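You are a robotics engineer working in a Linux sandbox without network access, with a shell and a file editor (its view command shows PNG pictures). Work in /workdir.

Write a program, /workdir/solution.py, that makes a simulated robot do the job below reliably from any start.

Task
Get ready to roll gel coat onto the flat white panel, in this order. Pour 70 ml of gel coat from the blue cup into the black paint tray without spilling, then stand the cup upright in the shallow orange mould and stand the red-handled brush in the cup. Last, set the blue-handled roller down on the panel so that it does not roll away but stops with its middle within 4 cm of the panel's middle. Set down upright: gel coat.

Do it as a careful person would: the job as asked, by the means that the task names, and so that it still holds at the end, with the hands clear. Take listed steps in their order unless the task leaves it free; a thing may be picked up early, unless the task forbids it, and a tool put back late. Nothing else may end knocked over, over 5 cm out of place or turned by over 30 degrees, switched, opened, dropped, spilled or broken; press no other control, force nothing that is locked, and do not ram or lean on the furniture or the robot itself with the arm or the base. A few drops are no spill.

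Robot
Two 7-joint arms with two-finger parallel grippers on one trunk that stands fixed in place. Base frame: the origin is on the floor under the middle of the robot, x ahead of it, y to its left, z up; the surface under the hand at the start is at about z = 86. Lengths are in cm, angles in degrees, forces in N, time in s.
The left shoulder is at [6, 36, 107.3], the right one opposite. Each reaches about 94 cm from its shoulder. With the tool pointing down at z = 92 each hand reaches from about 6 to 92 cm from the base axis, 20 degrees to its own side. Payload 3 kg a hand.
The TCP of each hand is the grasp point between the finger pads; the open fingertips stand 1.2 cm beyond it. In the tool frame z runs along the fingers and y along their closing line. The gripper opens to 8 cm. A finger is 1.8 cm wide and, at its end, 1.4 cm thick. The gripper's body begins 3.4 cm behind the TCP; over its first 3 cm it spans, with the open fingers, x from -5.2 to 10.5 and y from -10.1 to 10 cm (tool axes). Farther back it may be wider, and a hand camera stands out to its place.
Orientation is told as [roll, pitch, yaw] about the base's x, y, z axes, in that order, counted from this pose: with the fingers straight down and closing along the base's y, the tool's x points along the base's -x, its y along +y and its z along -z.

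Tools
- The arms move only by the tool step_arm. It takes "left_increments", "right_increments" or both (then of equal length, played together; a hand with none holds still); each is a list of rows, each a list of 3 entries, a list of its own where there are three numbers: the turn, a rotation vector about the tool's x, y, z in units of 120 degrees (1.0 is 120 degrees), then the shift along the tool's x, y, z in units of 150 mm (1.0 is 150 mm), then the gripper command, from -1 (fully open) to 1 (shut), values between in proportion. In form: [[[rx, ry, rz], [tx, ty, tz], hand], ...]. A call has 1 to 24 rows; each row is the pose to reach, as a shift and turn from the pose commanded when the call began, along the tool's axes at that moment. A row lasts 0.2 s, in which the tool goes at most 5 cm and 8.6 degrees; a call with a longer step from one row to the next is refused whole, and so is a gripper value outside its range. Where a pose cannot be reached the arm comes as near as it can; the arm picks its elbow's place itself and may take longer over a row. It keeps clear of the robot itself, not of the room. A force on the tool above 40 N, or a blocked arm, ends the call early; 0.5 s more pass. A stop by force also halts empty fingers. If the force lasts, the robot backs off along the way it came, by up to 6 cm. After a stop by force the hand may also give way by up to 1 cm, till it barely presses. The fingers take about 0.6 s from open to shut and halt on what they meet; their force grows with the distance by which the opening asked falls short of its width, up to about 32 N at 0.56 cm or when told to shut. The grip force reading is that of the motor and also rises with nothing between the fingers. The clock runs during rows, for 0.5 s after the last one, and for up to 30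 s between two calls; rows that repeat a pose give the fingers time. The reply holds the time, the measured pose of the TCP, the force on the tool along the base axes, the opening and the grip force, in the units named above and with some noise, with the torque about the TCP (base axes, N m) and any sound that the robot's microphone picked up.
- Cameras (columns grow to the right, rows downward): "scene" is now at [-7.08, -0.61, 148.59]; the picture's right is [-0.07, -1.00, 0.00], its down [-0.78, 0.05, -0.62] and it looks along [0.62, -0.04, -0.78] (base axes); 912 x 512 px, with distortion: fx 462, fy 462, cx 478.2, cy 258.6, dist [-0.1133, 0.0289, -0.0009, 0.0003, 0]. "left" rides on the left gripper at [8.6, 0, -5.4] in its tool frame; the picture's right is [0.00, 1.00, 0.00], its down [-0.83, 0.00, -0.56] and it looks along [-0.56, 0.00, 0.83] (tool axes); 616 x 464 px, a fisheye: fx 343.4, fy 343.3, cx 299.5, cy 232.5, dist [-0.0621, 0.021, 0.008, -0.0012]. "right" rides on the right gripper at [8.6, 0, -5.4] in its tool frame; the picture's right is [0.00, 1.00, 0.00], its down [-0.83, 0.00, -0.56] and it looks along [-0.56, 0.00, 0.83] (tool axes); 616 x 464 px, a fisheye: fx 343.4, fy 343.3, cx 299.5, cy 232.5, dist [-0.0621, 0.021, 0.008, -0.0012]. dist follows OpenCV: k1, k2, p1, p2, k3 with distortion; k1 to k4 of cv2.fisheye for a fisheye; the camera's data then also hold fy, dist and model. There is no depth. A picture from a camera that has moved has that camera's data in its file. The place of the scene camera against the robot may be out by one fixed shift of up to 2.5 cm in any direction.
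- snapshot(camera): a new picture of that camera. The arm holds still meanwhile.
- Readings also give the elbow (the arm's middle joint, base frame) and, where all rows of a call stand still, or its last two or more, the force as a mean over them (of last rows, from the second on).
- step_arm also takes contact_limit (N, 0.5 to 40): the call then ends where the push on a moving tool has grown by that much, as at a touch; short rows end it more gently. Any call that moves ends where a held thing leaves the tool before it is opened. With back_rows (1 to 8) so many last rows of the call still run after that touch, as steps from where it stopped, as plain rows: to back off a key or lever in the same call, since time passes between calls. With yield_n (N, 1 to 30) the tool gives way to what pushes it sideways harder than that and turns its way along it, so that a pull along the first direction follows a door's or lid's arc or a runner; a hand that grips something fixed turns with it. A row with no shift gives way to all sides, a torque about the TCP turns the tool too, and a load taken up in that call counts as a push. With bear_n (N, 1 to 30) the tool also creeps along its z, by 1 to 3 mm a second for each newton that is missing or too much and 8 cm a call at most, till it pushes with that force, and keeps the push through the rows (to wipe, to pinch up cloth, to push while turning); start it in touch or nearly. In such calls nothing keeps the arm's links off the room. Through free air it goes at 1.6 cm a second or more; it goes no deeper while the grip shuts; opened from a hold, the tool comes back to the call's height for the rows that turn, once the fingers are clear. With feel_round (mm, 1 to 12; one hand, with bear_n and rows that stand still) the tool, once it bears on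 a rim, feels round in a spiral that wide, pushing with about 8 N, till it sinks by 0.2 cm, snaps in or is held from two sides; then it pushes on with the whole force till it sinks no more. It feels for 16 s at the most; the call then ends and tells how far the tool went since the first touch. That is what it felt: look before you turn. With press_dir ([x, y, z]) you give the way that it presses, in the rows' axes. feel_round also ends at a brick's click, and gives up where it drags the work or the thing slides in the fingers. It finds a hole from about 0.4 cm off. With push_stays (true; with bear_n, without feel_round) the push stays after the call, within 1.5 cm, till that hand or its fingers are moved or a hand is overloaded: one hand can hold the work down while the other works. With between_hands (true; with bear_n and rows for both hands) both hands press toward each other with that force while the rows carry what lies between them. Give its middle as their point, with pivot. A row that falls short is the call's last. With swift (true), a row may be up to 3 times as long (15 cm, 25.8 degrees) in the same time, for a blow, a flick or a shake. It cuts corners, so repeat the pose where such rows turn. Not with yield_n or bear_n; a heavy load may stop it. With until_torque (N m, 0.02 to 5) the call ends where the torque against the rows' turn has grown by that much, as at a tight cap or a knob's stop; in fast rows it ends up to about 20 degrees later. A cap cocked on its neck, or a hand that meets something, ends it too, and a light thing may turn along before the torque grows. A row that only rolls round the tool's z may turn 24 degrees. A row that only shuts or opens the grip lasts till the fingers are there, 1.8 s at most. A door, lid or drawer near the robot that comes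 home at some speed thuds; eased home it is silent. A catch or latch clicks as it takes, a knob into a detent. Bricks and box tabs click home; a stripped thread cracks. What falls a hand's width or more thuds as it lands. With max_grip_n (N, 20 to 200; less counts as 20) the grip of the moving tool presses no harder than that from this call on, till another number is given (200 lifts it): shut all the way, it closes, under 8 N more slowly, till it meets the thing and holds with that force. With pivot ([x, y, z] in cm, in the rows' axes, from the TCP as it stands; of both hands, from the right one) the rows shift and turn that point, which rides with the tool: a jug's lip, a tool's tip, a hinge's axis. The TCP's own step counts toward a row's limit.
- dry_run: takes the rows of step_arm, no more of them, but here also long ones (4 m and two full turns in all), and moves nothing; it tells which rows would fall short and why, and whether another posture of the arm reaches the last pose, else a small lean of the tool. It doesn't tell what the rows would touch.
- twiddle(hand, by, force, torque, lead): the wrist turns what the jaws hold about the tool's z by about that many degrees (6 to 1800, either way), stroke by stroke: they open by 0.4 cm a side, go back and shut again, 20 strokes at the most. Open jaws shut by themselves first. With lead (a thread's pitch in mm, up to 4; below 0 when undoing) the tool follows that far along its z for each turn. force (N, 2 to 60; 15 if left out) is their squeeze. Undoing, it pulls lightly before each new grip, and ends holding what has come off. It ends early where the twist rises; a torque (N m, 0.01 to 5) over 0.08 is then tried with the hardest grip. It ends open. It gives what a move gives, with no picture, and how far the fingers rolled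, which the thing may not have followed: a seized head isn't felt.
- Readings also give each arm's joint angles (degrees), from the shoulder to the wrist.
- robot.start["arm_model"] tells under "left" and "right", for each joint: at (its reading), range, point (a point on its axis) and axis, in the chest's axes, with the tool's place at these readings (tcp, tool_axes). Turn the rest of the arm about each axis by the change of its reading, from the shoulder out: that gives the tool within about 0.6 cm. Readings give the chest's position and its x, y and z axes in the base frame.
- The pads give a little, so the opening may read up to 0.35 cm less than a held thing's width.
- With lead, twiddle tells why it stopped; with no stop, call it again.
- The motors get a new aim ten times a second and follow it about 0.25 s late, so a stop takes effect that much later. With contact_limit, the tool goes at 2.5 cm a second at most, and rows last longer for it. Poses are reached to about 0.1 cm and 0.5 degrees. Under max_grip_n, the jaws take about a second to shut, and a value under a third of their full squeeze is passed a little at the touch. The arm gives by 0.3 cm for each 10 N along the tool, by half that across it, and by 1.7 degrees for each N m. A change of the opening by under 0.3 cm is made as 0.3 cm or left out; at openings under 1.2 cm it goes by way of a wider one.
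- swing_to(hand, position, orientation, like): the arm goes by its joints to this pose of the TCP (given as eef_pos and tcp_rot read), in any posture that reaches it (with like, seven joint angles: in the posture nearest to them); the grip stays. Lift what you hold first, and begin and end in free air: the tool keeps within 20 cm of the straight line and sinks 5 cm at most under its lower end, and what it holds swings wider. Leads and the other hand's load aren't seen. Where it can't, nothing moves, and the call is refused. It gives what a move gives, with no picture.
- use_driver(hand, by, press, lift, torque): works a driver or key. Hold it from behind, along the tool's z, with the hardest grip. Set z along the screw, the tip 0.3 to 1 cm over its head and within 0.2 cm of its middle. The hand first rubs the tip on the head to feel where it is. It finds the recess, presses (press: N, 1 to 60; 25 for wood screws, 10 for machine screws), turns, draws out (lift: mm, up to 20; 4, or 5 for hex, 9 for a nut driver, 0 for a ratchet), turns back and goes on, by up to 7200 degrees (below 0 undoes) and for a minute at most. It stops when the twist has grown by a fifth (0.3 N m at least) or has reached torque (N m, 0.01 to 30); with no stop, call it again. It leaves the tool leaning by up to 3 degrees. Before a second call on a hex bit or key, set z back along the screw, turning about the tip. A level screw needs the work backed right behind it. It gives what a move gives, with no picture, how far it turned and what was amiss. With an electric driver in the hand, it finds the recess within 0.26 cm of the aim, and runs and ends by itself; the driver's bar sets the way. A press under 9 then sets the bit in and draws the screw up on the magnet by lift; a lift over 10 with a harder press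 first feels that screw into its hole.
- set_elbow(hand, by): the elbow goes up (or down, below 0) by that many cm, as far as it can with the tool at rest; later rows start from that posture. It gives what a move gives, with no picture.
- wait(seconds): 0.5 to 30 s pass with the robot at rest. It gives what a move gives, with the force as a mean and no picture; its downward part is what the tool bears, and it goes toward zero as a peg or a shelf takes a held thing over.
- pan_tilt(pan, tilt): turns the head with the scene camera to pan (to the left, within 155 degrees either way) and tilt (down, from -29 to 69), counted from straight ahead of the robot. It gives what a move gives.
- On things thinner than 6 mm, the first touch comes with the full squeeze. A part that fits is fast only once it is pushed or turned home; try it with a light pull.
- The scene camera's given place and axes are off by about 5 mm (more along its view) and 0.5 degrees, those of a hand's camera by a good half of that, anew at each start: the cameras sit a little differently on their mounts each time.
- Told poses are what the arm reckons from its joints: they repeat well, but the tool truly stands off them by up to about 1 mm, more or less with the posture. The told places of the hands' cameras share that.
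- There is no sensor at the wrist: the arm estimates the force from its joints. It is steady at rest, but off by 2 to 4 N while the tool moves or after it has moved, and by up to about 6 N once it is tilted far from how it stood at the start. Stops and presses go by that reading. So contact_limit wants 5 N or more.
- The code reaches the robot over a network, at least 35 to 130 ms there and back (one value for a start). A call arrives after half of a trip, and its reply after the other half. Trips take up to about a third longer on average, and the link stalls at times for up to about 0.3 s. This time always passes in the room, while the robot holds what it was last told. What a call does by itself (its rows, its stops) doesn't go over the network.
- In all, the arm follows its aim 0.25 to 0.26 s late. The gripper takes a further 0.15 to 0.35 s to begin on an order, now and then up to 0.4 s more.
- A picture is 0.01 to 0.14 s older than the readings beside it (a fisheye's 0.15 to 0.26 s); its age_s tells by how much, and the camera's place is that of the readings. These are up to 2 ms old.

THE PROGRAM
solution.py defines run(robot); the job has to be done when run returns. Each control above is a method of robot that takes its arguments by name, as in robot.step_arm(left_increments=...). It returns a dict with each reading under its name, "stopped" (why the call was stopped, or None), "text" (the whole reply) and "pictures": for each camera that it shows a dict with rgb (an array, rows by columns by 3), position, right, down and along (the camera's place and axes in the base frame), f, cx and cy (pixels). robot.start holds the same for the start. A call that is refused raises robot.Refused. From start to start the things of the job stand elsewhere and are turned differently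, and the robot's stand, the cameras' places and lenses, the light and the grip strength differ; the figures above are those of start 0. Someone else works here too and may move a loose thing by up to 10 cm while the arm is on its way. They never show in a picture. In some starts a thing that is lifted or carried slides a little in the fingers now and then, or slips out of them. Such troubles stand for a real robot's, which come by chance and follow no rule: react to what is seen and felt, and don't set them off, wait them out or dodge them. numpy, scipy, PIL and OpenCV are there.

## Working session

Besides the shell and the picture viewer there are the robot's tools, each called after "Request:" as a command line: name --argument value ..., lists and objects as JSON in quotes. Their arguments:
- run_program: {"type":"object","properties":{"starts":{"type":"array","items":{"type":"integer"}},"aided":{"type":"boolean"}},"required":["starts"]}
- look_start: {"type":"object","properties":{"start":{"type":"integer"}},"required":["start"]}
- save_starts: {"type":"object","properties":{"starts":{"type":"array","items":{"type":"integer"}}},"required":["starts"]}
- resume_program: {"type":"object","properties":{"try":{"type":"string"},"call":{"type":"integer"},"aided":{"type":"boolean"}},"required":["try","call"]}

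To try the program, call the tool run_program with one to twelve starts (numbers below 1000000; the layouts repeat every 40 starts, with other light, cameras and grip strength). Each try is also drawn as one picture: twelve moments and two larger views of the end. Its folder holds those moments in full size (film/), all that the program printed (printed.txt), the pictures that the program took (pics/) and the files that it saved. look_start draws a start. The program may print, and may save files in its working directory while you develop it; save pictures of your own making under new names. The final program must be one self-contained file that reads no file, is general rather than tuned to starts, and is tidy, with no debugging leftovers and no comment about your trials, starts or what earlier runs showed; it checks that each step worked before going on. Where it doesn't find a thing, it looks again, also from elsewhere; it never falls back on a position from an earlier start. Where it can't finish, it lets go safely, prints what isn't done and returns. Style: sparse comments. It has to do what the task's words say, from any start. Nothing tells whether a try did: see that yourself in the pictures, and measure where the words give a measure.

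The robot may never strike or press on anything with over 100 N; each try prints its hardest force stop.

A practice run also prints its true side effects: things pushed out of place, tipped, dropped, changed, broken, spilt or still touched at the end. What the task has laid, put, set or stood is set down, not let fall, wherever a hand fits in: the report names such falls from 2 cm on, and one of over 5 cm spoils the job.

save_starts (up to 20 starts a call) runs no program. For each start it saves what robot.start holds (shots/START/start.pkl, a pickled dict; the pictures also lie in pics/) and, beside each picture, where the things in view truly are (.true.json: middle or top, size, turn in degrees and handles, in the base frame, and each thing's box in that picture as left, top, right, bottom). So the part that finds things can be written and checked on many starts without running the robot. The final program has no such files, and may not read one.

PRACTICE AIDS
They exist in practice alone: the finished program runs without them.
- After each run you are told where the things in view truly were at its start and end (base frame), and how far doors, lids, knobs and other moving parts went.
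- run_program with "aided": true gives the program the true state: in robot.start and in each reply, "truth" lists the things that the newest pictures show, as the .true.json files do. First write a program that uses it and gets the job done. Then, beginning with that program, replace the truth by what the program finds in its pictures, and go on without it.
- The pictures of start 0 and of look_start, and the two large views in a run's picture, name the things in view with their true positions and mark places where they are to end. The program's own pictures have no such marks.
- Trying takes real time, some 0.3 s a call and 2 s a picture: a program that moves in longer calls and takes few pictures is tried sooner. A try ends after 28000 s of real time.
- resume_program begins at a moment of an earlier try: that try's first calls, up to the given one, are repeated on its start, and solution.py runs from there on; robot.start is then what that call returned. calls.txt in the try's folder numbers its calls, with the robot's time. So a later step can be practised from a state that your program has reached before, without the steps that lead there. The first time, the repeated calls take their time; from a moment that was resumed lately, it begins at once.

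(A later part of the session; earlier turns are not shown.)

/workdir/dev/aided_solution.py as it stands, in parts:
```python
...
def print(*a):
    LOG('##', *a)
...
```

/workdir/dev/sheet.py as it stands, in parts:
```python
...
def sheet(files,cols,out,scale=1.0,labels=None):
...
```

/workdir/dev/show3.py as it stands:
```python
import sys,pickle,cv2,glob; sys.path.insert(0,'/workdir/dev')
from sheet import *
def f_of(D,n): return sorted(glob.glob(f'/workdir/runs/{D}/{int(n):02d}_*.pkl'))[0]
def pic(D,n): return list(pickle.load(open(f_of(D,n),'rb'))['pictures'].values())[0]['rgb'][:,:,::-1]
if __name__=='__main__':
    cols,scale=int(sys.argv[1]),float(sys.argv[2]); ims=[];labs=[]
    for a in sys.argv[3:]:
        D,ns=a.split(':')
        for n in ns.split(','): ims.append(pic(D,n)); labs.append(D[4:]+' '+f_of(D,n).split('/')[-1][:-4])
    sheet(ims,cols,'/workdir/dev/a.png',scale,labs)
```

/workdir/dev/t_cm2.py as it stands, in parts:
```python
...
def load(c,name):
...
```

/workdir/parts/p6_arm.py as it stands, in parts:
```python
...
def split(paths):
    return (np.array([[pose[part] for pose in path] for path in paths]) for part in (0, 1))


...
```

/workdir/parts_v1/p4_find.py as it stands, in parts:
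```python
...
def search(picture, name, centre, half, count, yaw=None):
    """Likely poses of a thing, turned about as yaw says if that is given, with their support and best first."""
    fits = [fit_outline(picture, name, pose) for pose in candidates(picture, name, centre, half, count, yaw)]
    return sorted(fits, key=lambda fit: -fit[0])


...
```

Request:
resume_program --try "021_start24" --call 212

```text
start 24: the program ran to its end; ended at 367 s after 3 calls; force stops 0; side effects: brush is still touched; picture: runs/023_start24/film.png
truly, at the start (base frame, cm): gel coat cup middle [38.7, 22.0, 91.0], turned -67.0 degrees; paint tray middle [40.0, -10.0, 89.2], turned -90.0 degrees; mould top [53.3, 42.3, 86.6], turned 90.0 degrees; laminating brush middle [27.8, 24.6, 86.8], turned -82.0 degrees; resin roller middle [45.4, -49.3, 87.2], turned -171.0 degrees; fibreglass panel middle [65.9, -5.2, 86.6], turned 170.0 degrees; hatch mould middle [53.3, 42.3, 87.3], turned 90.0 degrees; fume fan vanes middle [88.5, -2.1, 112.5], turned to 0.0 degrees (shut 0.0, open 180.0); mixing cup middle [76.5, 34.0, 91.0], turned -90.0 degrees; mixing cup middle [74.5, 44.0, 91.0], turned -90.0 degrees; resin jug middle [73.3, 58.0, 93.2], turned 100.0 degrees; catalyst pump middle [97.4, 35.0, 113.1], slid to -0.0 (shut 0.0, open 1.3)
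truly, at the end (base frame, cm): gel coat cup middle [53.4, 42.1, 91.6], turned -88.0 degrees; paint tray middle [40.0, -10.0, 89.2], turned -90.0 degrees; mould top [53.3, 42.3, 86.6], turned 90.0 degrees; laminating brush middle [48.3, 33.7, 110.6], turned 14.0 degrees; fibreglass panel middle [65.9, -5.2, 86.6], turned 170.0 degrees; hatch mould middle [53.3, 42.3, 87.3], turned 90.0 degrees; mixing cup middle [76.5, 34.0, 91.0], turned -90.0 degrees; mixing cup middle [74.5, 44.0, 91.0], turned -90.0 degrees; resin jug middle [73.3, 58.0, 93.2], turned 100.0 degrees; vice jaw middle [20.0, 92.0, 93.0], slid to 0.0 (shut 0.0, open 8.0)
truly, parts that move: fume fan vanes turns from 0 (shut) to 180 (open) degrees: 0 at the start, 0 to 0 on the way, 0 at the end; catalyst pump slides from 0 (shut) to 13 (open) mm: -0 at the start, -0 to -0 on the way, -0 at the end; front carton flap turns from 0 (shut) to 190 (open) degrees: 214.2 at the start, 214.2 to 214.2 on the way, 214.2 at the end; left carton flap turns from 0 (shut) to 190 (open) degrees: 200.2 at the start, 200.2 to 200.2 on the way, 200.2 at the end; back carton flap turns from 0 (shut) to 190 (open) degrees: 6.7 at the start, 6.7 to 6.7 on the way, 6.7 at the end; roller drum turns from 0 (shut) to 360 (open) degrees: 0.9 at the start, 0.9 to 0.9 on the way, 0.9 at the end; vent cock turns from 0 (shut) to 90 (open) degrees: 0 at the start, 0 to 0 on the way, 0 at the end; fume fan speed dial turns from 0 (shut) to 120 (open) degrees: 0 at the start, 0 to 0 on the way, 0 at the end
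{'stopped': None, 'clock': 366.8, 'left_eef_pos': [32.29, 67.95, 126.06], 'left_tcp_rot': [0.2, -0.3, 29.8], 'left_contact_force': [-1.9, 0.4, 0.8], 'left_moment': [-0.22, -0.15, 0.05], 'left_gripper_width': 7.98, 'left_gripper_force': 0.1, 'left_joint angles': [-49.5, -25.5, -0.7, 116.9, -0.4, 88.2, -20.3], 'left_elbow': [1.9, 31.43, 139.41], 'right_eef_pos': [48.07, 32.93, 114.46], 'right_tcp_rot': [-1.0, -65.4, 74.1], 'right_contact_force': [0.0, -0.9, -1.2], 'right_moment': [-0.03, 0.17, -0.21], 'right_gripper_width': 2.25, 'right_gripper_force': 34.8, 'right_joint angles': [-123.5, -44.7, 164.1, 55.3, -111.6, -32.5, 113.6], 'right_elbow': [23.3, -14.02, 124.18], 'right hand out of reach, approached as far as the arm can': 'row 2 (row 2: joint 3, 6 at its end (1 is at the shoulder); short by 1.1 cm and 1.0 degrees)', "right joints allow a turn about the tool's z of": [0.0, -320.0], 'chest position': [0.02, 0.02, 107.3], 'chest axes': [[1.0, 0.0, 0.0], [0.0, 1.0, -0.0001], [0.0, 0.0001, 1.0]], 'head pan, tilt': [-7.1, 57.5]}
clock: 366.8
left_eef_pos: [32.29, 67.95, 126.06]
left_tcp_rot: [0.2, -0.3, 29.8]
left_contact_force: [-1.9, 0.4, 0.8]
left_moment: [-0.22, -0.15, 0.05]
left_gripper_width: 7.98
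left_gripper_force: 0.1
left_joint angles: [-49.5, -25.5, -0.7, 116.9, -0.4, 88.2, -20.3]
left_elbow: [1.9, 31.43, 139.41]
```

Request:
resume_program --try "021_start24" --call 208

```text
start 24: the program ran to its end; ended at 355 s after 3 calls; force stops 0; side effects: brush is still touched; picture: runs/024_start24/film.png
truly, at the start (base frame, cm): gel coat cup middle [38.7, 22.0, 91.0], turned -67.0 degrees; paint tray middle [40.0, -10.0, 89.2], turned -90.0 degrees; mould top [53.3, 42.3, 86.6], turned 90.0 degrees; laminating brush middle [27.8, 24.6, 86.8], turned -82.0 degrees; resin roller middle [45.4, -49.3, 87.2], turned -171.0 degrees; fibreglass panel middle [65.9, -5.2, 86.6], turned 170.0 degrees; hatch mould middle [53.3, 42.3, 87.3], turned 90.0 degrees; fume fan vanes middle [88.5, -2.1, 112.5], turned to 0.0 degrees (shut 0.0, open 180.0); mixing cup middle [76.5, 34.0, 91.0], turned -90.0 degrees; mixing cup middle [74.5, 44.0, 91.0], turned -90.0 degrees; resin jug middle [73.3, 58.0, 93.2], turned 100.0 degrees; catalyst pump middle [97.4, 35.0, 113.1], slid to -0.0 (shut 0.0, open 1.3)
truly, at the end (base frame, cm): gel coat cup middle [53.4, 42.1, 91.6], turned -88.0 degrees; paint tray middle [40.0, -10.0, 89.2], turned -90.0 degrees; mould top [53.3, 42.3, 86.6], turned 90.0 degrees; laminating brush middle [36.8, 24.2, 93.8], turned -34.0 degrees; fibreglass panel middle [65.9, -5.2, 86.6], turned 170.0 degrees; hatch mould middle [53.3, 42.3, 87.3], turned 90.0 degrees; vice jaw middle [20.0, 92.0, 93.0], slid to 0.0 (shut 0.0, open 8.0); mixing cup middle [76.5, 34.0, 91.0], turned -90.0 degrees; mixing cup middle [74.5, 44.0, 91.0], turned -90.0 degrees
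truly, parts that move: fume fan vanes turns from 0 (shut) to 180 (open) degrees: 0 at the start, 0 to 0 on the way, 0 at the end; catalyst pump slides from 0 (shut) to 13 (open) mm: -0 at the start, -0 to -0 on the way, -0 at the end; front carton flap turns from 0 (shut) to 190 (open) degrees: 214.2 at the start, 214.2 to 214.2 on the way, 214.2 at the end; left carton flap turns from 0 (shut) to 190 (open) degrees: 200.2 at the start, 200.2 to 200.2 on the way, 200.2 at the end; back carton flap turns from 0 (shut) to 190 (open) degrees: 6.7 at the start, 6.7 to 6.7 on the way, 6.7 at the end; roller drum turns from 0 (shut) to 360 (open) degrees: 0.9 at the start, 0.9 to 0.9 on the way, 0.9 at the end; vent cock turns from 0 (shut) to 90 (open) degrees: 0 at the start, 0 to 0 on the way, 0 at the end; fume fan speed dial turns from 0 (shut) to 120 (open) degrees: 0 at the start, 0 to 0 on the way, 0 at the end
{'stopped': None, 'clock': 354.9, 'left_eef_pos': [32.3, 67.96, 126.05], 'left_tcp_rot': [0.2, -0.3, 29.8], 'left_contact_force': [-1.5, -0.9, -0.4], 'left_moment': [-0.05, -0.11, 0.04], 'left_gripper_width': 7.98, 'left_gripper_force': 0.1, 'left_joint angles': [-49.6, -25.5, -0.7, 116.8, -0.4, 88.3, -20.4], 'left_elbow': [1.9, 31.43, 139.41], 'right_eef_pos': [33.65, 26.36, 94.63], 'right_tcp_rot': [-0.2, 25.0, 145.5], 'right_contact_force': [-0.4, -1.7, -0.2], 'right_moment': [0.26, 0.14, -0.05], 'right_gripper_width': 2.25, 'right_gripper_force': 34.8, 'right_joint angles': [28.4, 56.8, 66.0, 83.4, -70.6, 91.6, -44.1], 'right_elbow': [27.3, -15.92, 121.78], "right joints allow a turn about the tool's z of": [160.0, -160.0], 'chest position': [0.03, 0.01, 107.3], 'chest axes': [[1.0, 0.0, -0.0001], [0.0, 1.0, 0.0], [0.0001, 0.0, 1.0]], 'head pan, tilt': [-7.1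, 57.5]}
clock: 354.9
left_eef_pos: [32.3, 67.96, 126.05]
left_tcp_rot: [0.2, -0.3, 29.8]
left_contact_force: [-1.5, -0.9, -0.4]
left_moment: [-0.05, -0.11, 0.04]
left_gripper_width: 7.98
left_gripper_force: 0.1
left_joint angles: [-49.6, -25.5, -0.7, 116.8, -0.4, 88.3, -20.4]
left_elbow: [1.9, 31.43, 139.41
```

```bash
cd /workdir; python - <<'EOF'
import pickle,numpy as np
s=pickle.load(open('shots/0/start.pkl','rb'))
print(s['arm_model']['right']['range'])
import glob,re
# postures seen in real runs
rows=[]
for f in sorted(glob.glob('runs/01[4-7]_*/log.txt')+glob.glob('runs/02*/log.txt')):
    for l in open(f):
        m=re.search(r'step_arm (\w) (\d+) (\S+) \[(.*?)\] \[(.*?)\]',l)
        if m:
            q=np.array(m[5].split(),float)
            if abs(q[2])>85 or q[5]<15 or abs(q[4])>120: print(f[5:-8],l[:150].strip())
EOF
grep -h "left the tool" runs/01[3-7]*/log.txt runs/02*/log.txt | grep step_arm | cut -c1-130
```

```text
[[-164.0, 164.0], [-99.0, 99.0], [-164.0, 164.0], [6.0, 174.0], [-164.0, 164.0], [-33.0, 179.0], [-209.0, 119.0]]
014_start18 [ 222.7 #140]    step_arm l 22 play<go<stand_brush [ 57.15  45.64 114.55] [ 45 -36 -52 153  25  -6 -55] F [ 1.2 -0.2 -2.2] w 2.25
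014_start18 [ 225.2 #141]    step_arm l 6 play<go<stand_brush [ 68.13  47.14 114.58] [ 79 -41 -82 133  19  -5 -64] F [ 0.9 -1.4 -3.2] w 2.18
014_start18 [ 228.8 #145]    step_arm l 5 play<move<stand_brush [ 68.03  47.06 112.14] [ 80 -34 -85 132  20   0 -61] F [-0.1  0.9 -1.3] w 2.18
014_start18 [ 231.9 #149]    step_arm l 5 play<move<stand_brush [ 68.02  47.32 109.96] [ 82 -36 -88 133  20  -2 -62] F [ 0.1 -1.  -1. ] w 2.18
014_start18 [ 235.2 #150]    step_arm l 14 play<move<lower<stand_brush [ 67.92  47.11 103.1 ] [ 91 -44 -97 135  17 -11 -66] F [0.1 0.2 0.1] w 2.18
014_start18 [ 239.0 #151]    step_arm l 22 play<move<lower<stand_brush [ 67.92  47.17 101.72] [ 92 -46 -99 136  16 -12 -67] F [ 0.4 -0.5  0.6] w 2.18 stopped in r
014_start18 [ 241.5 #152]    step_arm l 6 play<set_jaws<release<stand_brush [ 68.    47.26 101.7 ] [ 92 -46 -99 135  15 -12 -68] F [-0.7  0.6 -0.8] w 7.98
014_start18 [ 243.6 #153]    step_arm l 8 play<move<release<stand_brush [ 61.25  49.47 103.7 ] [ 73 -46 -87 146  13  -9 -67] F [ 2.  -0.6 -2.4] w 7.98
014_start18 [ 246.1 #156]    step_arm l 4 play<move<stand_brush [ 61.3   49.58 119.67] [ 50 -36 -60 138  14  12 -53] F [ 0.2 -1.1 -1.9] w 7.98
014_start3 [ 452.4 #268]    step_arm r 6 play<move<pick<pick_handle [ 49.   -58.92  87.57] [ -5   9 -19 147  33  12 -46] F [0.6 1.3 0.2] w 4.6
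014_start3 [ 454.6 #269]    step_arm r 6 play<set_jaws<pick<pick_handle [ 49.   -58.91  87.55] [ -5   9 -19 147  33  12 -46] F [0.6 1.4 0.7] w 2.32
014_start3 [ 484.0 #284]    step_arm r 12 play<move<lower<put_back [ 49.09 -58.98  89.06] [  0   6 -26 148  28  14 -41] F [ 1.3  1.4 -1.1] w 2.32
014_start3 [ 487.5 #285]    step_arm r 21 play<move<lower<put_back [ 48.92 -58.94  87.53] [ -2   9 -23 147  34  13 -46] F [0.4 1.9 1. ] w 2.3 stopped in row 15 (
014_start3 [ 489.6 #286]    step_arm r 6 play<set_jaws<release<put_back [ 49.02 -58.92  87.52] [ -2   9 -22 147  35  13 -47] F [0.5 1.5 1.8] w 4.6
014_start3 [ 642.0 #364]    step_arm r 6 play<move<pick<pick_handle [ 48.02 -58.63  90.58] [ -2   2 -24 150  18  14 -33] F [0.6 0.5 0.9] w 4.6
014_start3 [ 644.5 #367]    step_arm r 2 play<move<pick<pick_handle [ 49.04 -58.82  90.21] [ -3   4 -23 148  23  14 -36] F [1.1 2.1 0.2] w 4.6
014_start3 [ 646.3 #368]    step_arm r 6 play<move<pick<pick_handle [ 48.98 -58.84  87.57] [ -4   8 -20 148  31  12 -42] F [-0.5  2.1  0.8] w 4.6
014_start3 [ 648.5 #369]    step_arm r 6 play<set_jaws<pick<pick_handle [ 48.98 -58.84  87.58] [ -4   8 -20 148  31  12 -42] F [-0.2  2.   1.6] w 2.32
014_start3 [ 690.4 #386]    step_arm r 12 play<move<lower<put_back [ 49.02 -58.79  89.07] [ -2   6 -24 148  25  13 -38] F [-1.1  1.8  1.2] w 2.3
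014_start3 [ 694.2 #387]    step_arm r 21 play<move<lower<put_back [ 48.97 -58.79  87.55] [ -3   8 -21 147  30  12 -42] F [-0.8  1.5  1.2] w 2.3 stopped in row 1
014_start3 [ 696.3 #388]    step_arm r 6 play<set_jaws<release<put_back [ 48.97 -58.78  87.55] [ -4   8 -21 148  32  12 -43] F [-0.5  1.6  1.8] w 4.6
014_start3 [ 956.7 #522]    step_arm r 19 play<go<pick<pick_handle [ 48.08 -58.3  101.71] [   4  -19  -35  156   -5   11 -196] F [-0.2  2.8  1.9] w 4.6
014_start3 [ 959.7 #525]    step_arm r 6 play<move<pick<pick_handle [ 48.24 -58.48  90.6 ] [  77  -12 -109  158   -3  -10 -201] F [0.9 2.3 0.6] w 4.6
014_start3 [ 961.7 #528]    step_arm r 1 play<move<pick<pick_handle [ 48.3  -58.37  90.36] [  80  -12 -112  158   -2  -10 -201] F [-0.1  3.4  0.4] w 4.6
014_start3 [ 963.5 #529]    step_arm r 6 play<move<pick<pick_handle [ 48.23 -58.46  87.63] [ 101  -15 -135  157   -9  -15 -196] F [0.7 0.9 0.9] w 4.6
014_start3 [ 965.6 #530]    step_arm r 6 play<set_jaws<pick<pick_handle [ 48.23 -58.45  87.62] [ 101  -15 -135  157   -9  -15 -196] F [0.9 0.8 1.1] w 2.32
014_start3 [ 967.8 #531]    step_arm r 8 play<move<pick<pick_handle [ 48.29 -58.35  94.62] [  43  -13  -81  157  -30   -2 -178] F [ 1.2  1.9 -1. ] w 2.32
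014_start4 [ 337.4 #216]    step_arm r 14 play<move<lower<stand_brush [ 61.45  24.2  103.36] [  19   42   38   85   72   14 -106] F [-2.3 -3.7  2.4] w 2.29
014_start4 [ 341.5 #217]    step_arm r 22 play<move<lower<stand_brush [ 61.48  24.2  101.77] [  18   44   38   85   73   14 -109] F [-2.1 -3.2  3.3] w 2.29 stopp
014_start4 [ 343.8 #218]    step_arm r 6 play<set_jaws<release<stand_brush [ 61.47  24.19 101.77] [  18   44   38   85   73   14 -109] F [-2.1 -3.2  2.5] w 8.0
014_start7 [ 316.7 #175]    step_arm l 22 play<go<stand_brush [ 56.59  44.66 114.42] [  5 -24 -18 152 -16   2   6] F [0.7 1.2 2.4] w 2.28
014_start7 [ 319.7 #176]    step_arm l 12 play<go<stand_brush [ 68.41  47.06 114.57] [ 80 -43 -89 133 -18  -5 -31] F [0.3 1.3 3. ] w 2.28
014_start7 [ 322.6 #180]    step_arm l 5 play<move<stand_brush [ 68.39  47.07 112.46] [ 82 -44 -92 134 -19  -7 -33] F [3.2 2.7 4.1] w 2.28
014_start7 [ 325.6 #184]    step_arm l 5 play<move<stand_brush [ 68.28  46.93 110.2 ] [ 84 -44 -95 135 -19 -10 -33] F [2.2 0.6 2.5] w 2.28
014_start7 [ 329.0 #185]    step_arm l 14 play<move<lower<stand_brush [ 68.34  46.92 103.34] [  92  -48 -106  135  -21  -17  -38] F [1.6 0.7 4.1] w 2.28
014_start7 [ 332.9 #186]    step_arm l 22 play<move<lower<stand_brush [ 68.36  46.92 101.93] [  94  -49 -108  135  -21  -18  -39] F [ 1.2 -0.3  3.6] w 2.28 stopp
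014_start7 [ 335.4 #187]    step_arm l 6 play<set_jaws<release<stand_brush [ 68.35  46.96 101.92] [  93  -50 -107  135  -22  -18  -39] F [2.1 1.3 2. ] w 7.96
014_start7 [ 337.6 #188]    step_arm l 8 play<move<release<stand_brush [ 61.78  49.35 103.92] [ 75 -50 -98 146 -26 -14 -39] F [1.7 2.3 3.7] w 7.96
014_start7 [ 340.5 #191]    step_arm l 4 play<move<stand_brush [ 61.76  49.34 119.88] [ 60 -48 -72 139 -22   5 -29] F [1.8 1.  4.4] w 7.96
015_start8 [ 269.7 #163]    step_arm r 22 play<go<stand_brush [ 38.37  12.11 114.42] [115 -20 -58 143   4  -5 -26] F [-2.7  1.7 -2.1] w 2.24
015_start8 [ 285.0 #173]    step_arm r 14 play<move<lower<stand_brush [ 56.61  34.2  103.1 ] [  63   48  -19   73  121   42 -120] F [-2.2  2.  -1.1] w 2.24
015_start8 [ 289.2 #174]    step_arm r 22 play<move<lower<stand_brush [ 56.67  34.15 101.65] [  63   49  -18   73  122   43 -122] F [-1.3  2.4 -1. ] w 2.24 stopp
015_start8 [ 291.8 #175]    step_arm r 6 play<set_jaws<release<stand_brush [ 56.68  34.19 101.6 ] [  63   49  -18   73  122   43 -121] F [-1.   2.4 -1.6] w 7.97
015_start8 [ 294.1 #176]    step_arm r 8 play<move<release<stand_brush [ 55.97  27.21 103.67] [  61   36  -18   91  121   47 -127] F [-1.5  2.8 -1.6] w 7.97
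015_start9 [ 125.2 #98]    step_arm l 8 play<go<over_tray<pour [ 26.3   -9.12 102.63] [  61  -14    0  152  -44   10 -125] F [ 0.2  1.2 -2.1] w 7.08
015_start9 [ 129.3 #102]    step_arm l 11 play<move<read_level<pour [ 41.93 -11.25 102.53] [  64    2  -12  138  -10    5 -166] F [-1.4  0.3 -3.2] w 7.08
015_start9 [ 133.1 #106]    step_arm l 3 play<move<read_level<pour [ 42.35 -15.21 102.56] [  64    7  -11  131  -11    7 -163] F [ 0.4  2.3 -1.6] w 7.08
015_start9 [ 136.9 #110]    step_arm l 3 play<move<tip<pour [ 41.93 -11.32 102.56] [  62    2  -11  138  -11    6 -165] F [-0.7  0.  -1.8] w 7.08
015_start9 [ 163.2 #117]    step_arm l 19 play<tip<pour [ 26.26  -9.05 102.49] [  55  -14    7  153  -40    8 -127] F [-0.3 -0.2 -1. ] w 7.05
015_start9 [ 166.0 #119]    step_arm l 11 play<move<read_level<pour [ 42.01 -11.28 102.64] [  57    2   -5  137  -13    6 -164] F [-1.6  0.3 -1.7] w 7.05
015_start9 [ 169.8 #123]    step_arm l 3 play<move<read_level<pour [ 42.3  -15.25 102.51] [  58    7   -5  131  -15    7 -160] F [ 0.3  1.7 -1.1] w 7.05
015_start9 [ 173.6 #127]    step_arm l 3 play<move<tip<pour [ 41.87 -11.19 102.47] [  55    2   -3  138  -10    5 -166] F [ 0.1 -0.2 -1.9] w 7.05
015_start9 [ 200.1 #134]    step_arm l 19 play<tip<pour [ 26.29  -9.24 102.51] [  48  -14   15  153  -33    8 -133] F [-0.1  1.3 -1.1] w 7.05
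015_start9 [ 203.0 #136]    step_arm l 11 play<move<read_level<pour [ 41.88 -11.13 102.57] [  48    2    3  138  -14    6 -163] F [-1.4 -0.4 -1.6] w 7.05
015_start9 [ 206.7 #140]    step_arm l 3 play<move<read_level<pour [ 42.37 -15.24 102.55] [  49    7    4  131  -17    8 -159] F [-1.2  2.6 -0.9] w 7.05
020_start49 [  84.7 #57]    step_arm l 16 play<move<read_level<pour [ 42.3  -15.29 102.65] [  64    7  -11  131  -14    8 -160] F [-0.7  3.4 -2.3] w 7.13
020_start49 [  97.1 #65]    step_arm l 12 play<move<tip<pour [ 41.8  -11.24 102.67] [  72    2  -20  138  -15    6 -162] F [ 1.5  1.9 -2.7] w 7.13
020_start49 [ 129.3 #74]    step_arm l 15 play<move<read_level<pour [ 41.8  -11.36 102.59] [  61    2  -10  138  -17    6 -160] F [-0.1  2.5 -1.9] w 7.13
020_start49 [ 153.7 #90]    step_arm l 11 play<move<read_level<pour [ 38.63  -4.76 102.62] [ -62   24  106  148  -38   10 -175] F [ 0.6  2.7 -2.3] w 7.13
020_start49 [ 159.8 #94]    step_arm l 12 play<move<read_level<pour [ 33.66 -12.41 102.65] [ -32   68   94  130  -54   47 -209] F [ 1.1  3.  -0.6] w 7.13
020_start49 [ 167.0 #98]    step_arm l 18 play<move<read_level<pour [ 41.79 -11.25 102.61] [ -34   31   87  131  -76   28 -121] F [ 1.1  3.  -2. ] w 7.13
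020_start49 [ 170.9 #102]    step_arm l 1 play<move<tip<pour [ 41.89 -11.23 102.68] [ -34   31   87  131  -76   28 -121] F [ 1.2  3.1 -2.3] w 7.13
020_start49 [ 181.3 #106]    step_arm l 19 play<move<tip<pour [ 19.5   -9.65 102.97] [ -20   36  101  127  -31   73 -129] F [ 1.9  0.8 -0.4] w 7.13
020_start49 [ 199.0 #109]    step_arm l 19 play<tip<pour [ 19.54  -9.78 102.58] [-49  30 124 150 -78  38 -94] F [ 1.5  3.1 -2.5] w 7.1
020_start49 [ 202.8 #111]    step_arm l 15 play<move<read_level<pour [ 41.73 -11.28 102.68] [ -34   29   86  131  -74   26 -121] F [ 0.8  2.7 -2.3] w 7.1
020_start9 [  77.1 #56]    step_arm l 16 play<move<read_level<pour [ 42.38 -15.18 102.74] [  65    7  -12  131  -14    8 -160] F [-1.4  2.1 -2.5] w 7.1
020_start9 [  88.9 #64]    step_arm l 12 play<move<tip<pour [ 41.88 -11.31 102.66] [  72    2  -20  137  -12    7 -163] F [ 0.5 -0.8 -0.9] w 7.1
020_start9 [ 120.5 #73]    step_arm l 16 play<move<read_level<pour [ 42.42 -15.2  102.62] [  57    7   -4  131  -16    8 -159] F [-2.4 -1.3 -1.3] w 7.08
020_start9 [ 132.1 #81]    step_arm l 12 play<move<tip<pour [ 41.84 -11.21 102.51] [  64    2  -13  138  -15    6 -161] F [ 1.6 -0.2 -1.2] w 7.08
020_start9 [ 159.6 #88]    step_arm l 19 play<tip<pour [ 19.63  -9.87 102.67] [  57  -18   15  154  -39   14 -119] F [ 1.2  1.4 -0.2] w 7.08
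020_start9 [ 163.4 #90]    step_arm l 16 play<move<read_level<pour [ 42.24 -15.32 102.73] [  47    7    6  130  -22    9 -153] F [-1.3  0.7 -1.5] w 7.08
020_start9 [ 186.5 #106]    step_arm l 11 play<move<read_level<pour [ 38.49  -4.83 102.62] [ -62   25  106  148  -37   11 -175] F [-0.2  0.  -0.4] w 7.08
020_start9 [ 192.4 #110]    step_arm l 12 play<move<read_level<pour [ 33.51 -12.37 102.59] [ -32   67   94  130  -53   47 -209] F [ 0.8  1.3 -1.5] w 7.08
020_start9 [ 207.6 #118]    step_arm l 22 play<go<stand_cup [ 55.16   6.43 107.5 ] [-58  -3  96 122 -39  52 -83] F [-3.5  2.3  0.7] w 7.08
020_start9 [ 210.7 #119]    step_arm l 13 play<go<stand_cup [ 55.56  20.79 108.87] [-67 -17  89 118 -17  72 -69] F [-1.5  0.5 -0.4] w 7.08
020_start9 [ 217.0 #124]    step_arm l 9 play<move<stand_cup [56.57 29.62 98.9 ] [-84 -19  98 130 -19  53 -69] F [-3.3  0.1  1.2] w 7.08
020_start9 [ 219.8 #127]    step_arm l 5 play<move<lower<stand_cup [56.61 29.61 96.36] [-89 -22 104 131 -17  49 -70] F [-3.6  1.9  2.5] w 7.08
020_start9 [ 223.2 #128]    step_arm l 21 play<move<lower<stand_cup [56.62 29.52 95.18] [-91 -24 106 132 -16  48 -70] F [-3.2  0.4  2.2] w 7.08 stopped in row 14
020_start9 [ 225.3 #129]    step_arm l 6 play<set_jaws<release<stand_cup [56.63 29.61 95.16] [-91 -24 106 132 -16  47 -70] F [-3.1  0.   1.7] w 8.0
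020_start9 [ 227.1 #130]    step_arm l 6 play<move<release<stand_cup [55.97 24.54 95.17] [-89 -25 109 129 -13  52 -67] F [-2.5  1.3 -0.2] w 8.0
020_start9 [ 228.4 #131]    step_arm l 4 play<move<stand_cup [ 56.03  24.59 101.91] [-78 -18  97 126 -18  61 -68] F [-2.7  0.8 -0.8] w 8.0
020_start9 [ 231.6 #135]    step_arm l 6 play<go<view<locate [ 57.59  24.79 118.31] [-77 -12  92 102 -13  88 -66] F [-0.9 -0.2  0.4] w 8.0
022_start20 [ 408.2 #238]    step_arm r 6 play<move<pick<pick_handle [ 55.03 -41.05  91.08] [ -5   3   1 149  20  11   1] F [0.  2.4 1.3] w 4.59
022_start20 [ 410.4 #241]    step_arm r 1 play<move<pick<pick_handle [ 55.05 -40.96  90.87] [ -5   3   1 149  20  11   1] F [0.2 1.4 0.9] w 4.59
022_start20 [ 412.2 #242]    step_arm r 6 play<move<pick<pick_handle [ 55.12 -40.98  88.15] [ -6   8   4 148  27   7  -5] F [ 0.5 -0.4  1.9] w 4.59
022_start20 [ 414.7 #243]    step_arm r 6 play<set_jaws<pick<pick_handle [ 55.11 -40.97  88.15] [ -6   8   4 148  27   7  -5] F [ 0.6 -0.4  2.4] w 2.32
022_start20 [ 478.5 #275]    step_arm r 6 play<move<pick<pick_handle [ 55.46 -41.01  91.12] [ -1   3  -3 148  22  12  -1] F [-0.7  1.   0.9] w 4.59
022_start20 [ 480.7 #278]    step_arm r 1 play<move<pick<pick_handle [ 55.52 -40.97  90.86] [ -1   4  -2 148  24  12  -3] F [-0.3  0.9  1.4] w 4.59
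022_start20 [ 482.5 #279]    step_arm r 6 play<move<pick<pick_handle [ 55.48 -41.05  88.18] [ -2   8   0 148  29   8  -8] F [-1.2  1.2  3.6] w 4.59
022_start20 [ 484.9 #280]    step_arm r 6 play<set_jaws<pick<pick_handle [ 55.51 -41.06  88.17] [ -2   8   0 148  29   8  -8] F [-1.4  0.9  3.9] w 2.32
022_start22 [ 307.9 #178]    step_arm r 6 play<move<pick<pick_handle [26.88 19.48 90.62] [  70   16   -4  132  -35    9 -132] F [-1.  -0.2 -0.3] w 4.6
022_start22 [ 309.9 #181]    step_arm r 1 play<move<pick<pick_handle [27.04 19.57 90.28] [  71   17   -5  132  -36    8 -131] F [-0.3  0.2 -0.2] w 4.6
022_start22 [ 311.7 #182]    step_arm r 6 play<move<pick<pick_handle [26.95 19.48 87.62] [  73   21   -7  131  -39    5 -127] F [1.8 1.  0.6] w 4.6
022_start22 [ 314.1 #183]    step_arm r 6 play<set_jaws<pick<pick_handle [26.95 19.48 87.62] [  73   21   -7  131  -39    5 -127] F [1.7 0.8 0.7] w 2.25
022_start22 [ 316.0 #184]    step_arm r 7 play<move<pick<pick_handle [27.02 19.49 94.6 ] [  65   11    2  132  -29   14 -138] F [-0.4  0.3 -1.9] w 2.25
[ 316.8 #172]    step_arm l 4 play<move<stand_brush [ 34.05  36.2  100.5 ] [-34 -37  12 164  42  77  44] F [ 1.2  1.4 -1.4] w 0.0 
[ 377.6 #208]    step_arm l 4 play<move<stand_brush [ 34.51  36.69 101.71] [-36 -37  13 162  41  79  44] F [1.6 0.6 0. ] w 0.0 sto
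[ 588.3 #334]    step_arm r 22 play<go<lay_roller [ 57.08 -44.82 106.95] [-32  -6  19 125  13  60  -1] F [ 0.4 -0.4 -0.6] w 1.32 s
[ 254.8 #166]    step_arm r 22 play<go<stand_brush [ 36.75  12.95 114.51] [ 53  -3   2 114  16  60 -61] F [-1.1 -0.6  2.3] w 0.0 s
[ 405.4 #233]    step_arm r 22 play<go<carry<lay_roller [ 45.59 -38.33 102.93] [ -6 -14  -9 140  26  73  63] F [-0.1  0.  -0.9] w 
[ 473.5 #271]    step_arm r 8 play<move<pick<pick_handle [ 45.51 -37.44  92.69] [  9  -3 -21 145  30  59  55] F [-2.5 -1.5 -0.6] w
[ 306.8 #202]    step_arm r 8 play<move<pick<pick_handle [ 37.41 -50.5   92.47] [ -3 -17 -18 160 -26  47 -43] F [-0.2  2.1 -0.2] w
[  60.9 #47]    step_arm l 11 play<move<pick<take_cup [ 45.95   9.25 101.73] [ 42   2   2 124 -31  75 -46] F [-2.5  1.8 -0.2] w 1.
[ 100.9 #67]    step_arm r 11 play<move<pick<take_cup [45.02 21.61 98.95] [ 59  34   7  84 -40  73 -65] F [ 3.4  2.1 -2.3] w 2.52 
[  61.3 #47]    step_arm l 11 play<move<pick<take_cup [69.59  1.03 99.52] [ 44  36 -11  82 -32  64 -78] F [1.  2.1 1.3] w 0.0 stop
[ 296.2 #180]    step_arm l 7 play<move<pick<pick_handle [34.37  9.01 94.15] [ -8  -6  57 141  -9  63 -28] F [0.2 1.2 1.3] w 0.0 s
[ 445.8 #271]    step_arm l 7 play<move<pick<pick_handle [34.57  8.18 94.46] [ -8  -5  58 140 -11  64 -27] F [2.2 0.3 0.2] w 0.0 s
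[  69.8 #47]    step_arm l 11 play<move<pick<take_cup [ 44.04  18.31 101.33] [ 43 -13  -6 144 -40  64 -55] F [ 1.4  1.4 -2.1] w 1.
[ 416.2 #244]    step_arm r 7 play<move<pick<pick_handle [ 55.02 -41.    93.51] [ -5  -1   0 149  16  15   5] F [ 0.1  1.1 -1.5] w
[ 233.3 #144]    step_arm l 8 play<move<pick<pick_handle [27.28 28.7  93.38] [  4 -36  39 170  -7  64 -46] F [ 0.1 -1.6 -0.8] w 0.
```

```bash
cd /workdir; awk '/^\[ *(3[5-9][0-9]|4[0-9][0-9])\./' runs/022_start22/log.txt | grep -v "search" | cut -c1-200 | sed -n 8,60p; grep -h "REFUSED" runs/01[4-7]*/log.txt runs/02*/log.txt | sed -E 's/^\[[^]]*\]//' | cut -c1-260 | sort | uniq -c | sort -rn | head; ls runs/022_start22/*.pkl | tail -12
```

```text
[ 365.6 #210]    step_arm r 20 play<go<view<locate [ 55.27 -51.19 110.81] [-26   0  17 112 -24  82 -55] F [-1.  -0.5  0.9] w 8.0 
[ 365.6 #210] go right k 53 cost 0.69 best 0.69 n 128 / 133 tool [-127.5   26.8    0. ] (0.0s)
[ 366.7 #212] snap 45 right locate-view
[ 366.7 #212] spot roller [ 50.96 -54.29  86.   269.42] {'centre': [51.5, -61.5, 87.2], 'yaw': -90.0, 'tilt': 0} (0.1s)
[ 370.9 #214]    step_arm r 17 play<go<view<lay_roller [ 46.94 -52.57 117.45] [-36 -15  12 118   3  87  -3] F [-1.5  0.3 -0.9] w 8.0 
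[ 370.9 #214] go right k 86 cost 1.41 best 1.41 n 126 / 133 tool [158.   10.1   0. ] (0.0s)
[ 372.0 #216] snap 46 right lay_roller-view
[ 372.0 #216] note_cartons 50 [(np.float64(52.96091983968285), np.float64(-68.29299174361418)), (np.float64(54.96091983968285), np.float64(-68.29299174361418))] (0.0s)
[ 377.4 #218]    step_arm r 22 play<go<view<locate [ 62.68 -19.85 109.32] [-10  17  38  97 -33  87 -51] F [-1.4  1.4 -2.2] w 8.0 
[ 378.5 #219]    step_arm r 2 play<go<view<locate [ 69.47 -17.77 109.47] [ -2  32  35  76 -40  94 -52] F [-0.3 -1.4 -1.3] w 8.0 
[ 378.5 #219] go right k 53 cost 0.69 best 0.69 n 108 / 133 tool [-93.2  27.    0. ] (0.0s)
[ 380.3 #220]    swing_to r 0 straighten<view<locate<lay_roller [ 69.47 -17.72 109.52] [ 24  28  -1  77 -24  89 -60] F [ 0.5  0.9 -1. ] w 8.0 
[ 381.4 #222] snap 47 right locate-view
[ 381.4 #222] spot panel [ 66.96 -23.01  86.   179.82] {'centre': [67.0, -23.0, 86.6], 'yaw': 0.0, 'tilt': 0} (0.1s)
[ 386.0 #223]    step_arm r 6 play<set_jaws<pick<pick_handle [ 69.48 -17.74 109.48] [ 24  28  -1  77 -24  89 -60] F [ 0.5  0.5 -1.6] w 4.6 
[ 391.1 #225]    step_arm r 22 play<go<pick<pick_handle [ 62.68 -48.56 108.35] [  3  18 -20  92  11  90  14] F [ 1.1  2.9 -0.1] w 4.6 
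[ 394.4 #226]    step_arm r 14 play<go<pick<pick_handle [ 50.9  -57.91 101.5 ] [ -1   0 -30 126  14  62  53] F [-0.3 -0.9  0.8] w 4.6 
[ 394.4 #226] go right k 18 cost 5.00 best 5.00 n 48 / 48 tool [89.6 15.1  0.1] (0.1s)
[ 395.5 #228] snap 48 right pick_handle-pick
[ 395.5 #228] follow roller True [ 51.02 -54.38  86.   269.54] {'centre': [51.5, -61.5, 87.2], 'yaw': -90.0, 'tilt': 0} (0.1s)
[ 397.4 #229]    step_arm r 6 play<move<pick<pick_handle [ 51.01 -57.94  90.57] [ -2  12 -28 131  25  49  43] F [-1.6  0.9  1. ] w 4.6 
[ 398.5 #231] snap 49 right pick_handle-pick
[ 398.5 #231] follow roller True [ 51.04 -54.26  86.   269.33] {'centre': [51.5, -61.5, 87.2], 'yaw': -90.0, 'tilt': 0} (0.1s)
[ 399.4 #232]    step_arm r 1 play<move<pick<pick_handle [ 51.01 -57.94  90.26] [ -2  12 -28 131  25  49  43] F [-2.1  0.7  0.5] w 4.6 
[ 401.4 #233]    step_arm r 6 play<move<pick<pick_handle [ 51.   -57.86  87.52] [  0  16 -29 131  30  46  39] F [-2.2  0.3 -1.2] w 4.6 
[ 403.5 #234]    step_arm r 6 play<set_jaws<pick<pick_handle [ 51.02 -57.86  87.53] [  0  16 -29 131  30  46  39] F [-1.8  0.4 -1.6] w 2.3 
[ 405.7 #235]    step_arm r 8 play<move<pick<pick_handle [ 51.03 -57.81  94.54] [  1   7 -31 130  21  53  47] F [-0.9  1.3 -2.9] w 2.3 
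[ 405.7 #235] pick ===== True (0.4s)
[ 410.8 #237]    step_arm r 22 play<go<carry<lay_roller [ 59.75 -43.12 104.93] [  9  10 -18 108   4  78   3] F [-1.   0.9 -1.3] w 2.3 
[ 415.0 #238]    step_arm r 18 play<go<carry<lay_roller [ 63.94 -27.37  99.85] [ 16  16  -6 106  -9  68 -40] F [-0.4  1.1 -2.3] w 2.3 
[ 415.0 #238] go right k 2 cost 1.10 best 1.10 n 8 / 8 tool [-125.1   14.6    0. ] (0.1s)
[ 416.0 #240] snap 50 right lay_roller
[ 416.0 #240] follow panel True [ 66.94 -22.97  86.   178.96] {'centre': [67.0, -23.0, 86.6], 'yaw': 0.0, 'tilt': 0} (0.1s)
[ 420.8 #241]    step_arm r 20 play<move<lower<lay [ 63.77 -27.5   90.22] [ 18  24  -8 110  -8  57 -39] F [-0.8  0.9 -2. ] w 2.3 
[ 424.4 #242]    step_arm r 17 play<move<lower<lay [ 63.8  -27.39  88.73] [ 18  26  -8 111  -8  55 -39] F [-2.5  1.1  0.3] w 2.3 stopped in row 15 (right hand): the force on the tool changed by as muc
[ 426.6 #243]    step_arm r 6 play<set_jaws<release<lay [ 63.81 -27.4   88.73] [ 18  26  -8 110  -8  56 -39] F [-1.1  0.3  0.2] w 4.6 
[ 429.1 #244]    step_arm r 10 play<move<release<lay [ 63.72 -27.42  97.66] [ 18  18  -7 107  -9  66 -40] F [ 0.  -0.8 -0.3] w 4.6 
[ 435.2 #247]    step_arm r 9 play<go<view<locate [ 62.66 -25.36 110.85] [ 22  11  -4  99 -23  84 -57] F [-0.3 -1.2 -2.3] w 4.6 
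[ 435.2 #247] go right k 53 cost 0.84 best 0.84 n 120 / 133 tool [-99.4  26.9   0.1] (0.0s)
[ 436.3 #249] snap 51 right locate-view
[ 436.3 #249] spot roller [ 61.88 -30.21  87.2   54.91] {'centre': [65.6, -24.0, 88.4], 'yaw': 55.0, 'tilt': 0} (0.1s)
[ 436.3 #249] follow panel True [ 66.95 -23.11  86.   179.6 ] {'centre': [67.0, -23.0, 86.6], 'yaw': 0.0, 'tilt': 0} (0.1s)
[ 436.3 #249] lay_roller ===== None (4.1s)
[ 439.8 #251]    step_arm l 6 play<set_jaws<put_back [ 31.98  67.94 126.03] [-50 -26  -1 117   0  88 -21] F [-0.3  0.3  0.8] w 8.0 
[ 439.8 #251] put_back ===== None (0.0s)
[ 443.6 #253]    step_arm r 6 play<set_jaws<put_back [ 62.64 -25.35 110.83] [ 22  11  -4  99 -23  84 -57] F [-1.5 -0.4 -0.6] w 8.0 
[ 443.6 #253] put_back ===== None (0.0s)
[ 448.7 #255]    step_arm r 22 play<go<park [ 39.5  -73.04 125.46] [-11 -12 -32 102  -6  89 -18] F [ 0.   1.1 -1.1] w 8.0 
[ 450.0 #256]    step_arm r 4 play<go<park [ 32.05 -68.07 125.96] [-12 -30 -28 116 -14  90  -8] F [1.2 0.3 0.2] w 8.0 
[ 450.0 #256] go right k 0 cost 0.00 best 0.00 n 1 / 1 tool [150.4  -0.    0.4] (0.1s)
[ 451.9 #257]    swing_to r 0 straighten<park [ 32.05 -68.06 125.97] [-50 -26   0 117  -1  88 -21] F [-1.4  0.7  1.1] w 8.0 
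      2  REFUSED swing_to ['straighten', 'view', 'locate', 'pour'] it found no way there; nothing moved
runs/022_start22/40_stand_brush-cup_from_head.pkl
runs/022_start22/41_stand_brush.pkl
runs/022_start22/42_stand_brush-cup_from_head.pkl
runs/022_start22/43_stand_brush.pkl
runs/022_start22/44_stand_brush.pkl
runs/022_start22/45_locate-view.pkl
runs/022_start22/46_lay_roller-view.pkl
runs/022_start22/47_locate-view.pkl
runs/022_start22/48_pick_handle-pick.pkl
runs/022_start22/49_pick_handle-pick.pkl
runs/022_start22/50_lay_roller.pkl
runs/022_start22/51_locate-view.pkl
```

```bash
cd /workdir; awk '$2>205 && $2<380' runs/021_start22/calls.txt | tr '\n' ';'; ls runs/021_start22/pics | grep png | tr '\n' ' '; cat dev/sheet.py
```

```text
115 206.6 s step_arm;116 208.6 s step_arm;117 210.3 s step_arm;118 211.7 s step_arm;119 212.8 s wait;120 212.8 s snapshot;121 213.1 s dry_run;122 214.9 s step_arm;123 217.9 s swing_to;124 218.9 s wait;125 219.0 s snapshot;126 219.3 s dry_run;127 221.3 s step_arm;128 222.3 s wait;129 222.4 s snapshot;130 222.7 s dry_run;131 227.7 s step_arm;132 230.1 s step_arm;133 232.0 s swing_to;134 232.1 s snapshot;135 232.9 s dry_run;136 237.9 s step_arm;137 240.4 s step_arm;138 243.0 s swing_to;139 244.0 s wait;140 244.1 s snapshot;141 244.3 s dry_run;142 248.2 s step_arm;143 249.3 s wait;144 249.4 s snapshot;145 249.6 s dry_run;146 254.5 s step_arm;147 255.7 s step_arm;148 256.8 s wait;149 256.8 s snapshot;150 260.1 s step_arm;151 260.1 s dry_run;152 261.3 s step_arm;153 262.4 s wait;154 262.4 s snapshot;155 264.3 s step_arm;156 265.4 s wait;157 265.4 s snapshot;158 266.4 s step_arm;159 268.3 s step_arm;160 270.6 s step_arm;161 272.8 s step_arm;162 273.0 s dry_run;163 274.1 s step_arm;164 275.6 s wait;165 277.4 s step_arm;166 279.0 s wait;167 280.1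 s step_arm;168 282.5 s step_arm;169 282.6 s dry_run;170 287.6 s step_arm;171 292.5 s step_arm;172 295.0 s step_arm;173 297.8 s swing_to;174 297.9 s dry_run;175 302.9 s step_arm;176 304.4 s step_arm;177 306.5 s swing_to;178 307.5 s wait;179 307.6 s snapshot;180 307.9 s dry_run;181 310.1 s step_arm;182 311.1 s wait;183 311.2 s snapshot;184 311.5 s dry_run;185 316.5 s step_arm;186 319.6 s step_arm;187 321.4 s swing_to;188 321.4 s snapshot;189 326.7 s step_arm;190 328.2 s wait;191 330.4 s step_arm;192 331.9 s wait;193 333.7 s step_arm;194 333.9 s dry_run;195 338.8 s step_arm;196 340.4 s step_arm;197 342.4 s swing_to;198 343.5 s wait;199 343.5 s snapshot;200 343.9 s dry_run;201 346.6 s step_arm;202 347.7 s wait;203 347.7 s snapshot;204 348.0 s dry_run;205 353.0 s step_arm;206 356.8 s step_arm;207 358.7 s swing_to;208 358.7 s snapshot;209 363.7 s step_arm;210 365.2 s wait;211 367.4 s step_arm;212 368.9 s wait;213 370.7 s step_arm;214 370.9 s dry_run;215 375.8 s step_arm;216 377.9 s step_arm;000_left.png 000_right.png 000_scene.png 009_scene.png 015_left.png 020_left.png 025_left.png 029_left.png 036_left.png 041_left.png 047_left.png 050_left.png 055_left.png 060_left.png 065_left.png 070_left.png 075_left.png 082_left.png 093_left.png 098_left.png 104_left.png 115_left.png 119_left.png 124_left.png 128_left.png 135_left.png 137_left.png 140_left.png 148_left.png 154_left.png 158_left.png 164_scene.png 170_right.png 175_right.png 180_right.png 186_right.png 189_right.png 213_left.png 218_left.png 223_scene.png 235_left.png 239_left.png 245_scene.png 257_left.png 261_left.png 266_scene.png 278_left.png 282_left.png 287_scene.png 298_left.png 303_left.png 307_scene.png 317_left.png 321_left.png 326_scene.png 337_left.png 342_left.png 347_scene.png 358_left.png 362_left.png 367_scene.png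 import sys,cv2,numpy as np
def sheet(files,cols,out,scale=1.0,labels=None):
    ims=[cv2.imread(f) if isinstance(f,str) else f for f in files]
    ims=[cv2.resize(i,None,fx=scale,fy=scale,interpolation=cv2.INTER_AREA if scale<1 else cv2.INTER_CUBIC) for i in ims]
    h=max(i.shape[0] for i in ims);w=max(i.shape[1] for i in ims)
    rows=(len(ims)+cols-1)//cols
    S=np.zeros((rows*h,cols*w,3),np.uint8)
    for k,i in enumerate(ims):
        i=i.copy()
        if labels: cv2.putText(i,str(labels[k]),(5,20),0,0.6,(0,255,0),2)
        S[k//cols*h:k//cols*h+i.shape[0],k%cols*w:k%cols*w+i.shape[1]]=i
    cv2.imwrite(out,S)
```

```bash
cd /workdir; python - <<'EOF'
import sys; sys.path.insert(0,'dev')
from sheet import sheet
from show3 import pic
P='runs/021_start22/pics/'
sheet([P+f for f in ('158_left.png','186_right.png','189_right.png','218_left.png')]+[pic('022_start22',n) for n in (45,46,48,49)],4,'dev/a.png',0.75,['158','186','189','218','45','46','48','49'])
EOF
cat runs/021_start22/pics/189_right.json
```

```text
{"position": [30.37, 23.8, 99.14], "right": [0.7869, -0.6171, -0.0], "down": [-0.6092, -0.7767, 0.1602], "along": [-0.0988, -0.1261, -0.9871], "f": 343.4, "cx": 299.5, "cy": 232.5, "fy": 343.3, "dist": [-0.0621, 0.021, 0.008, -0.0012], "model": "fisheye", "age_s": 0.182}
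```

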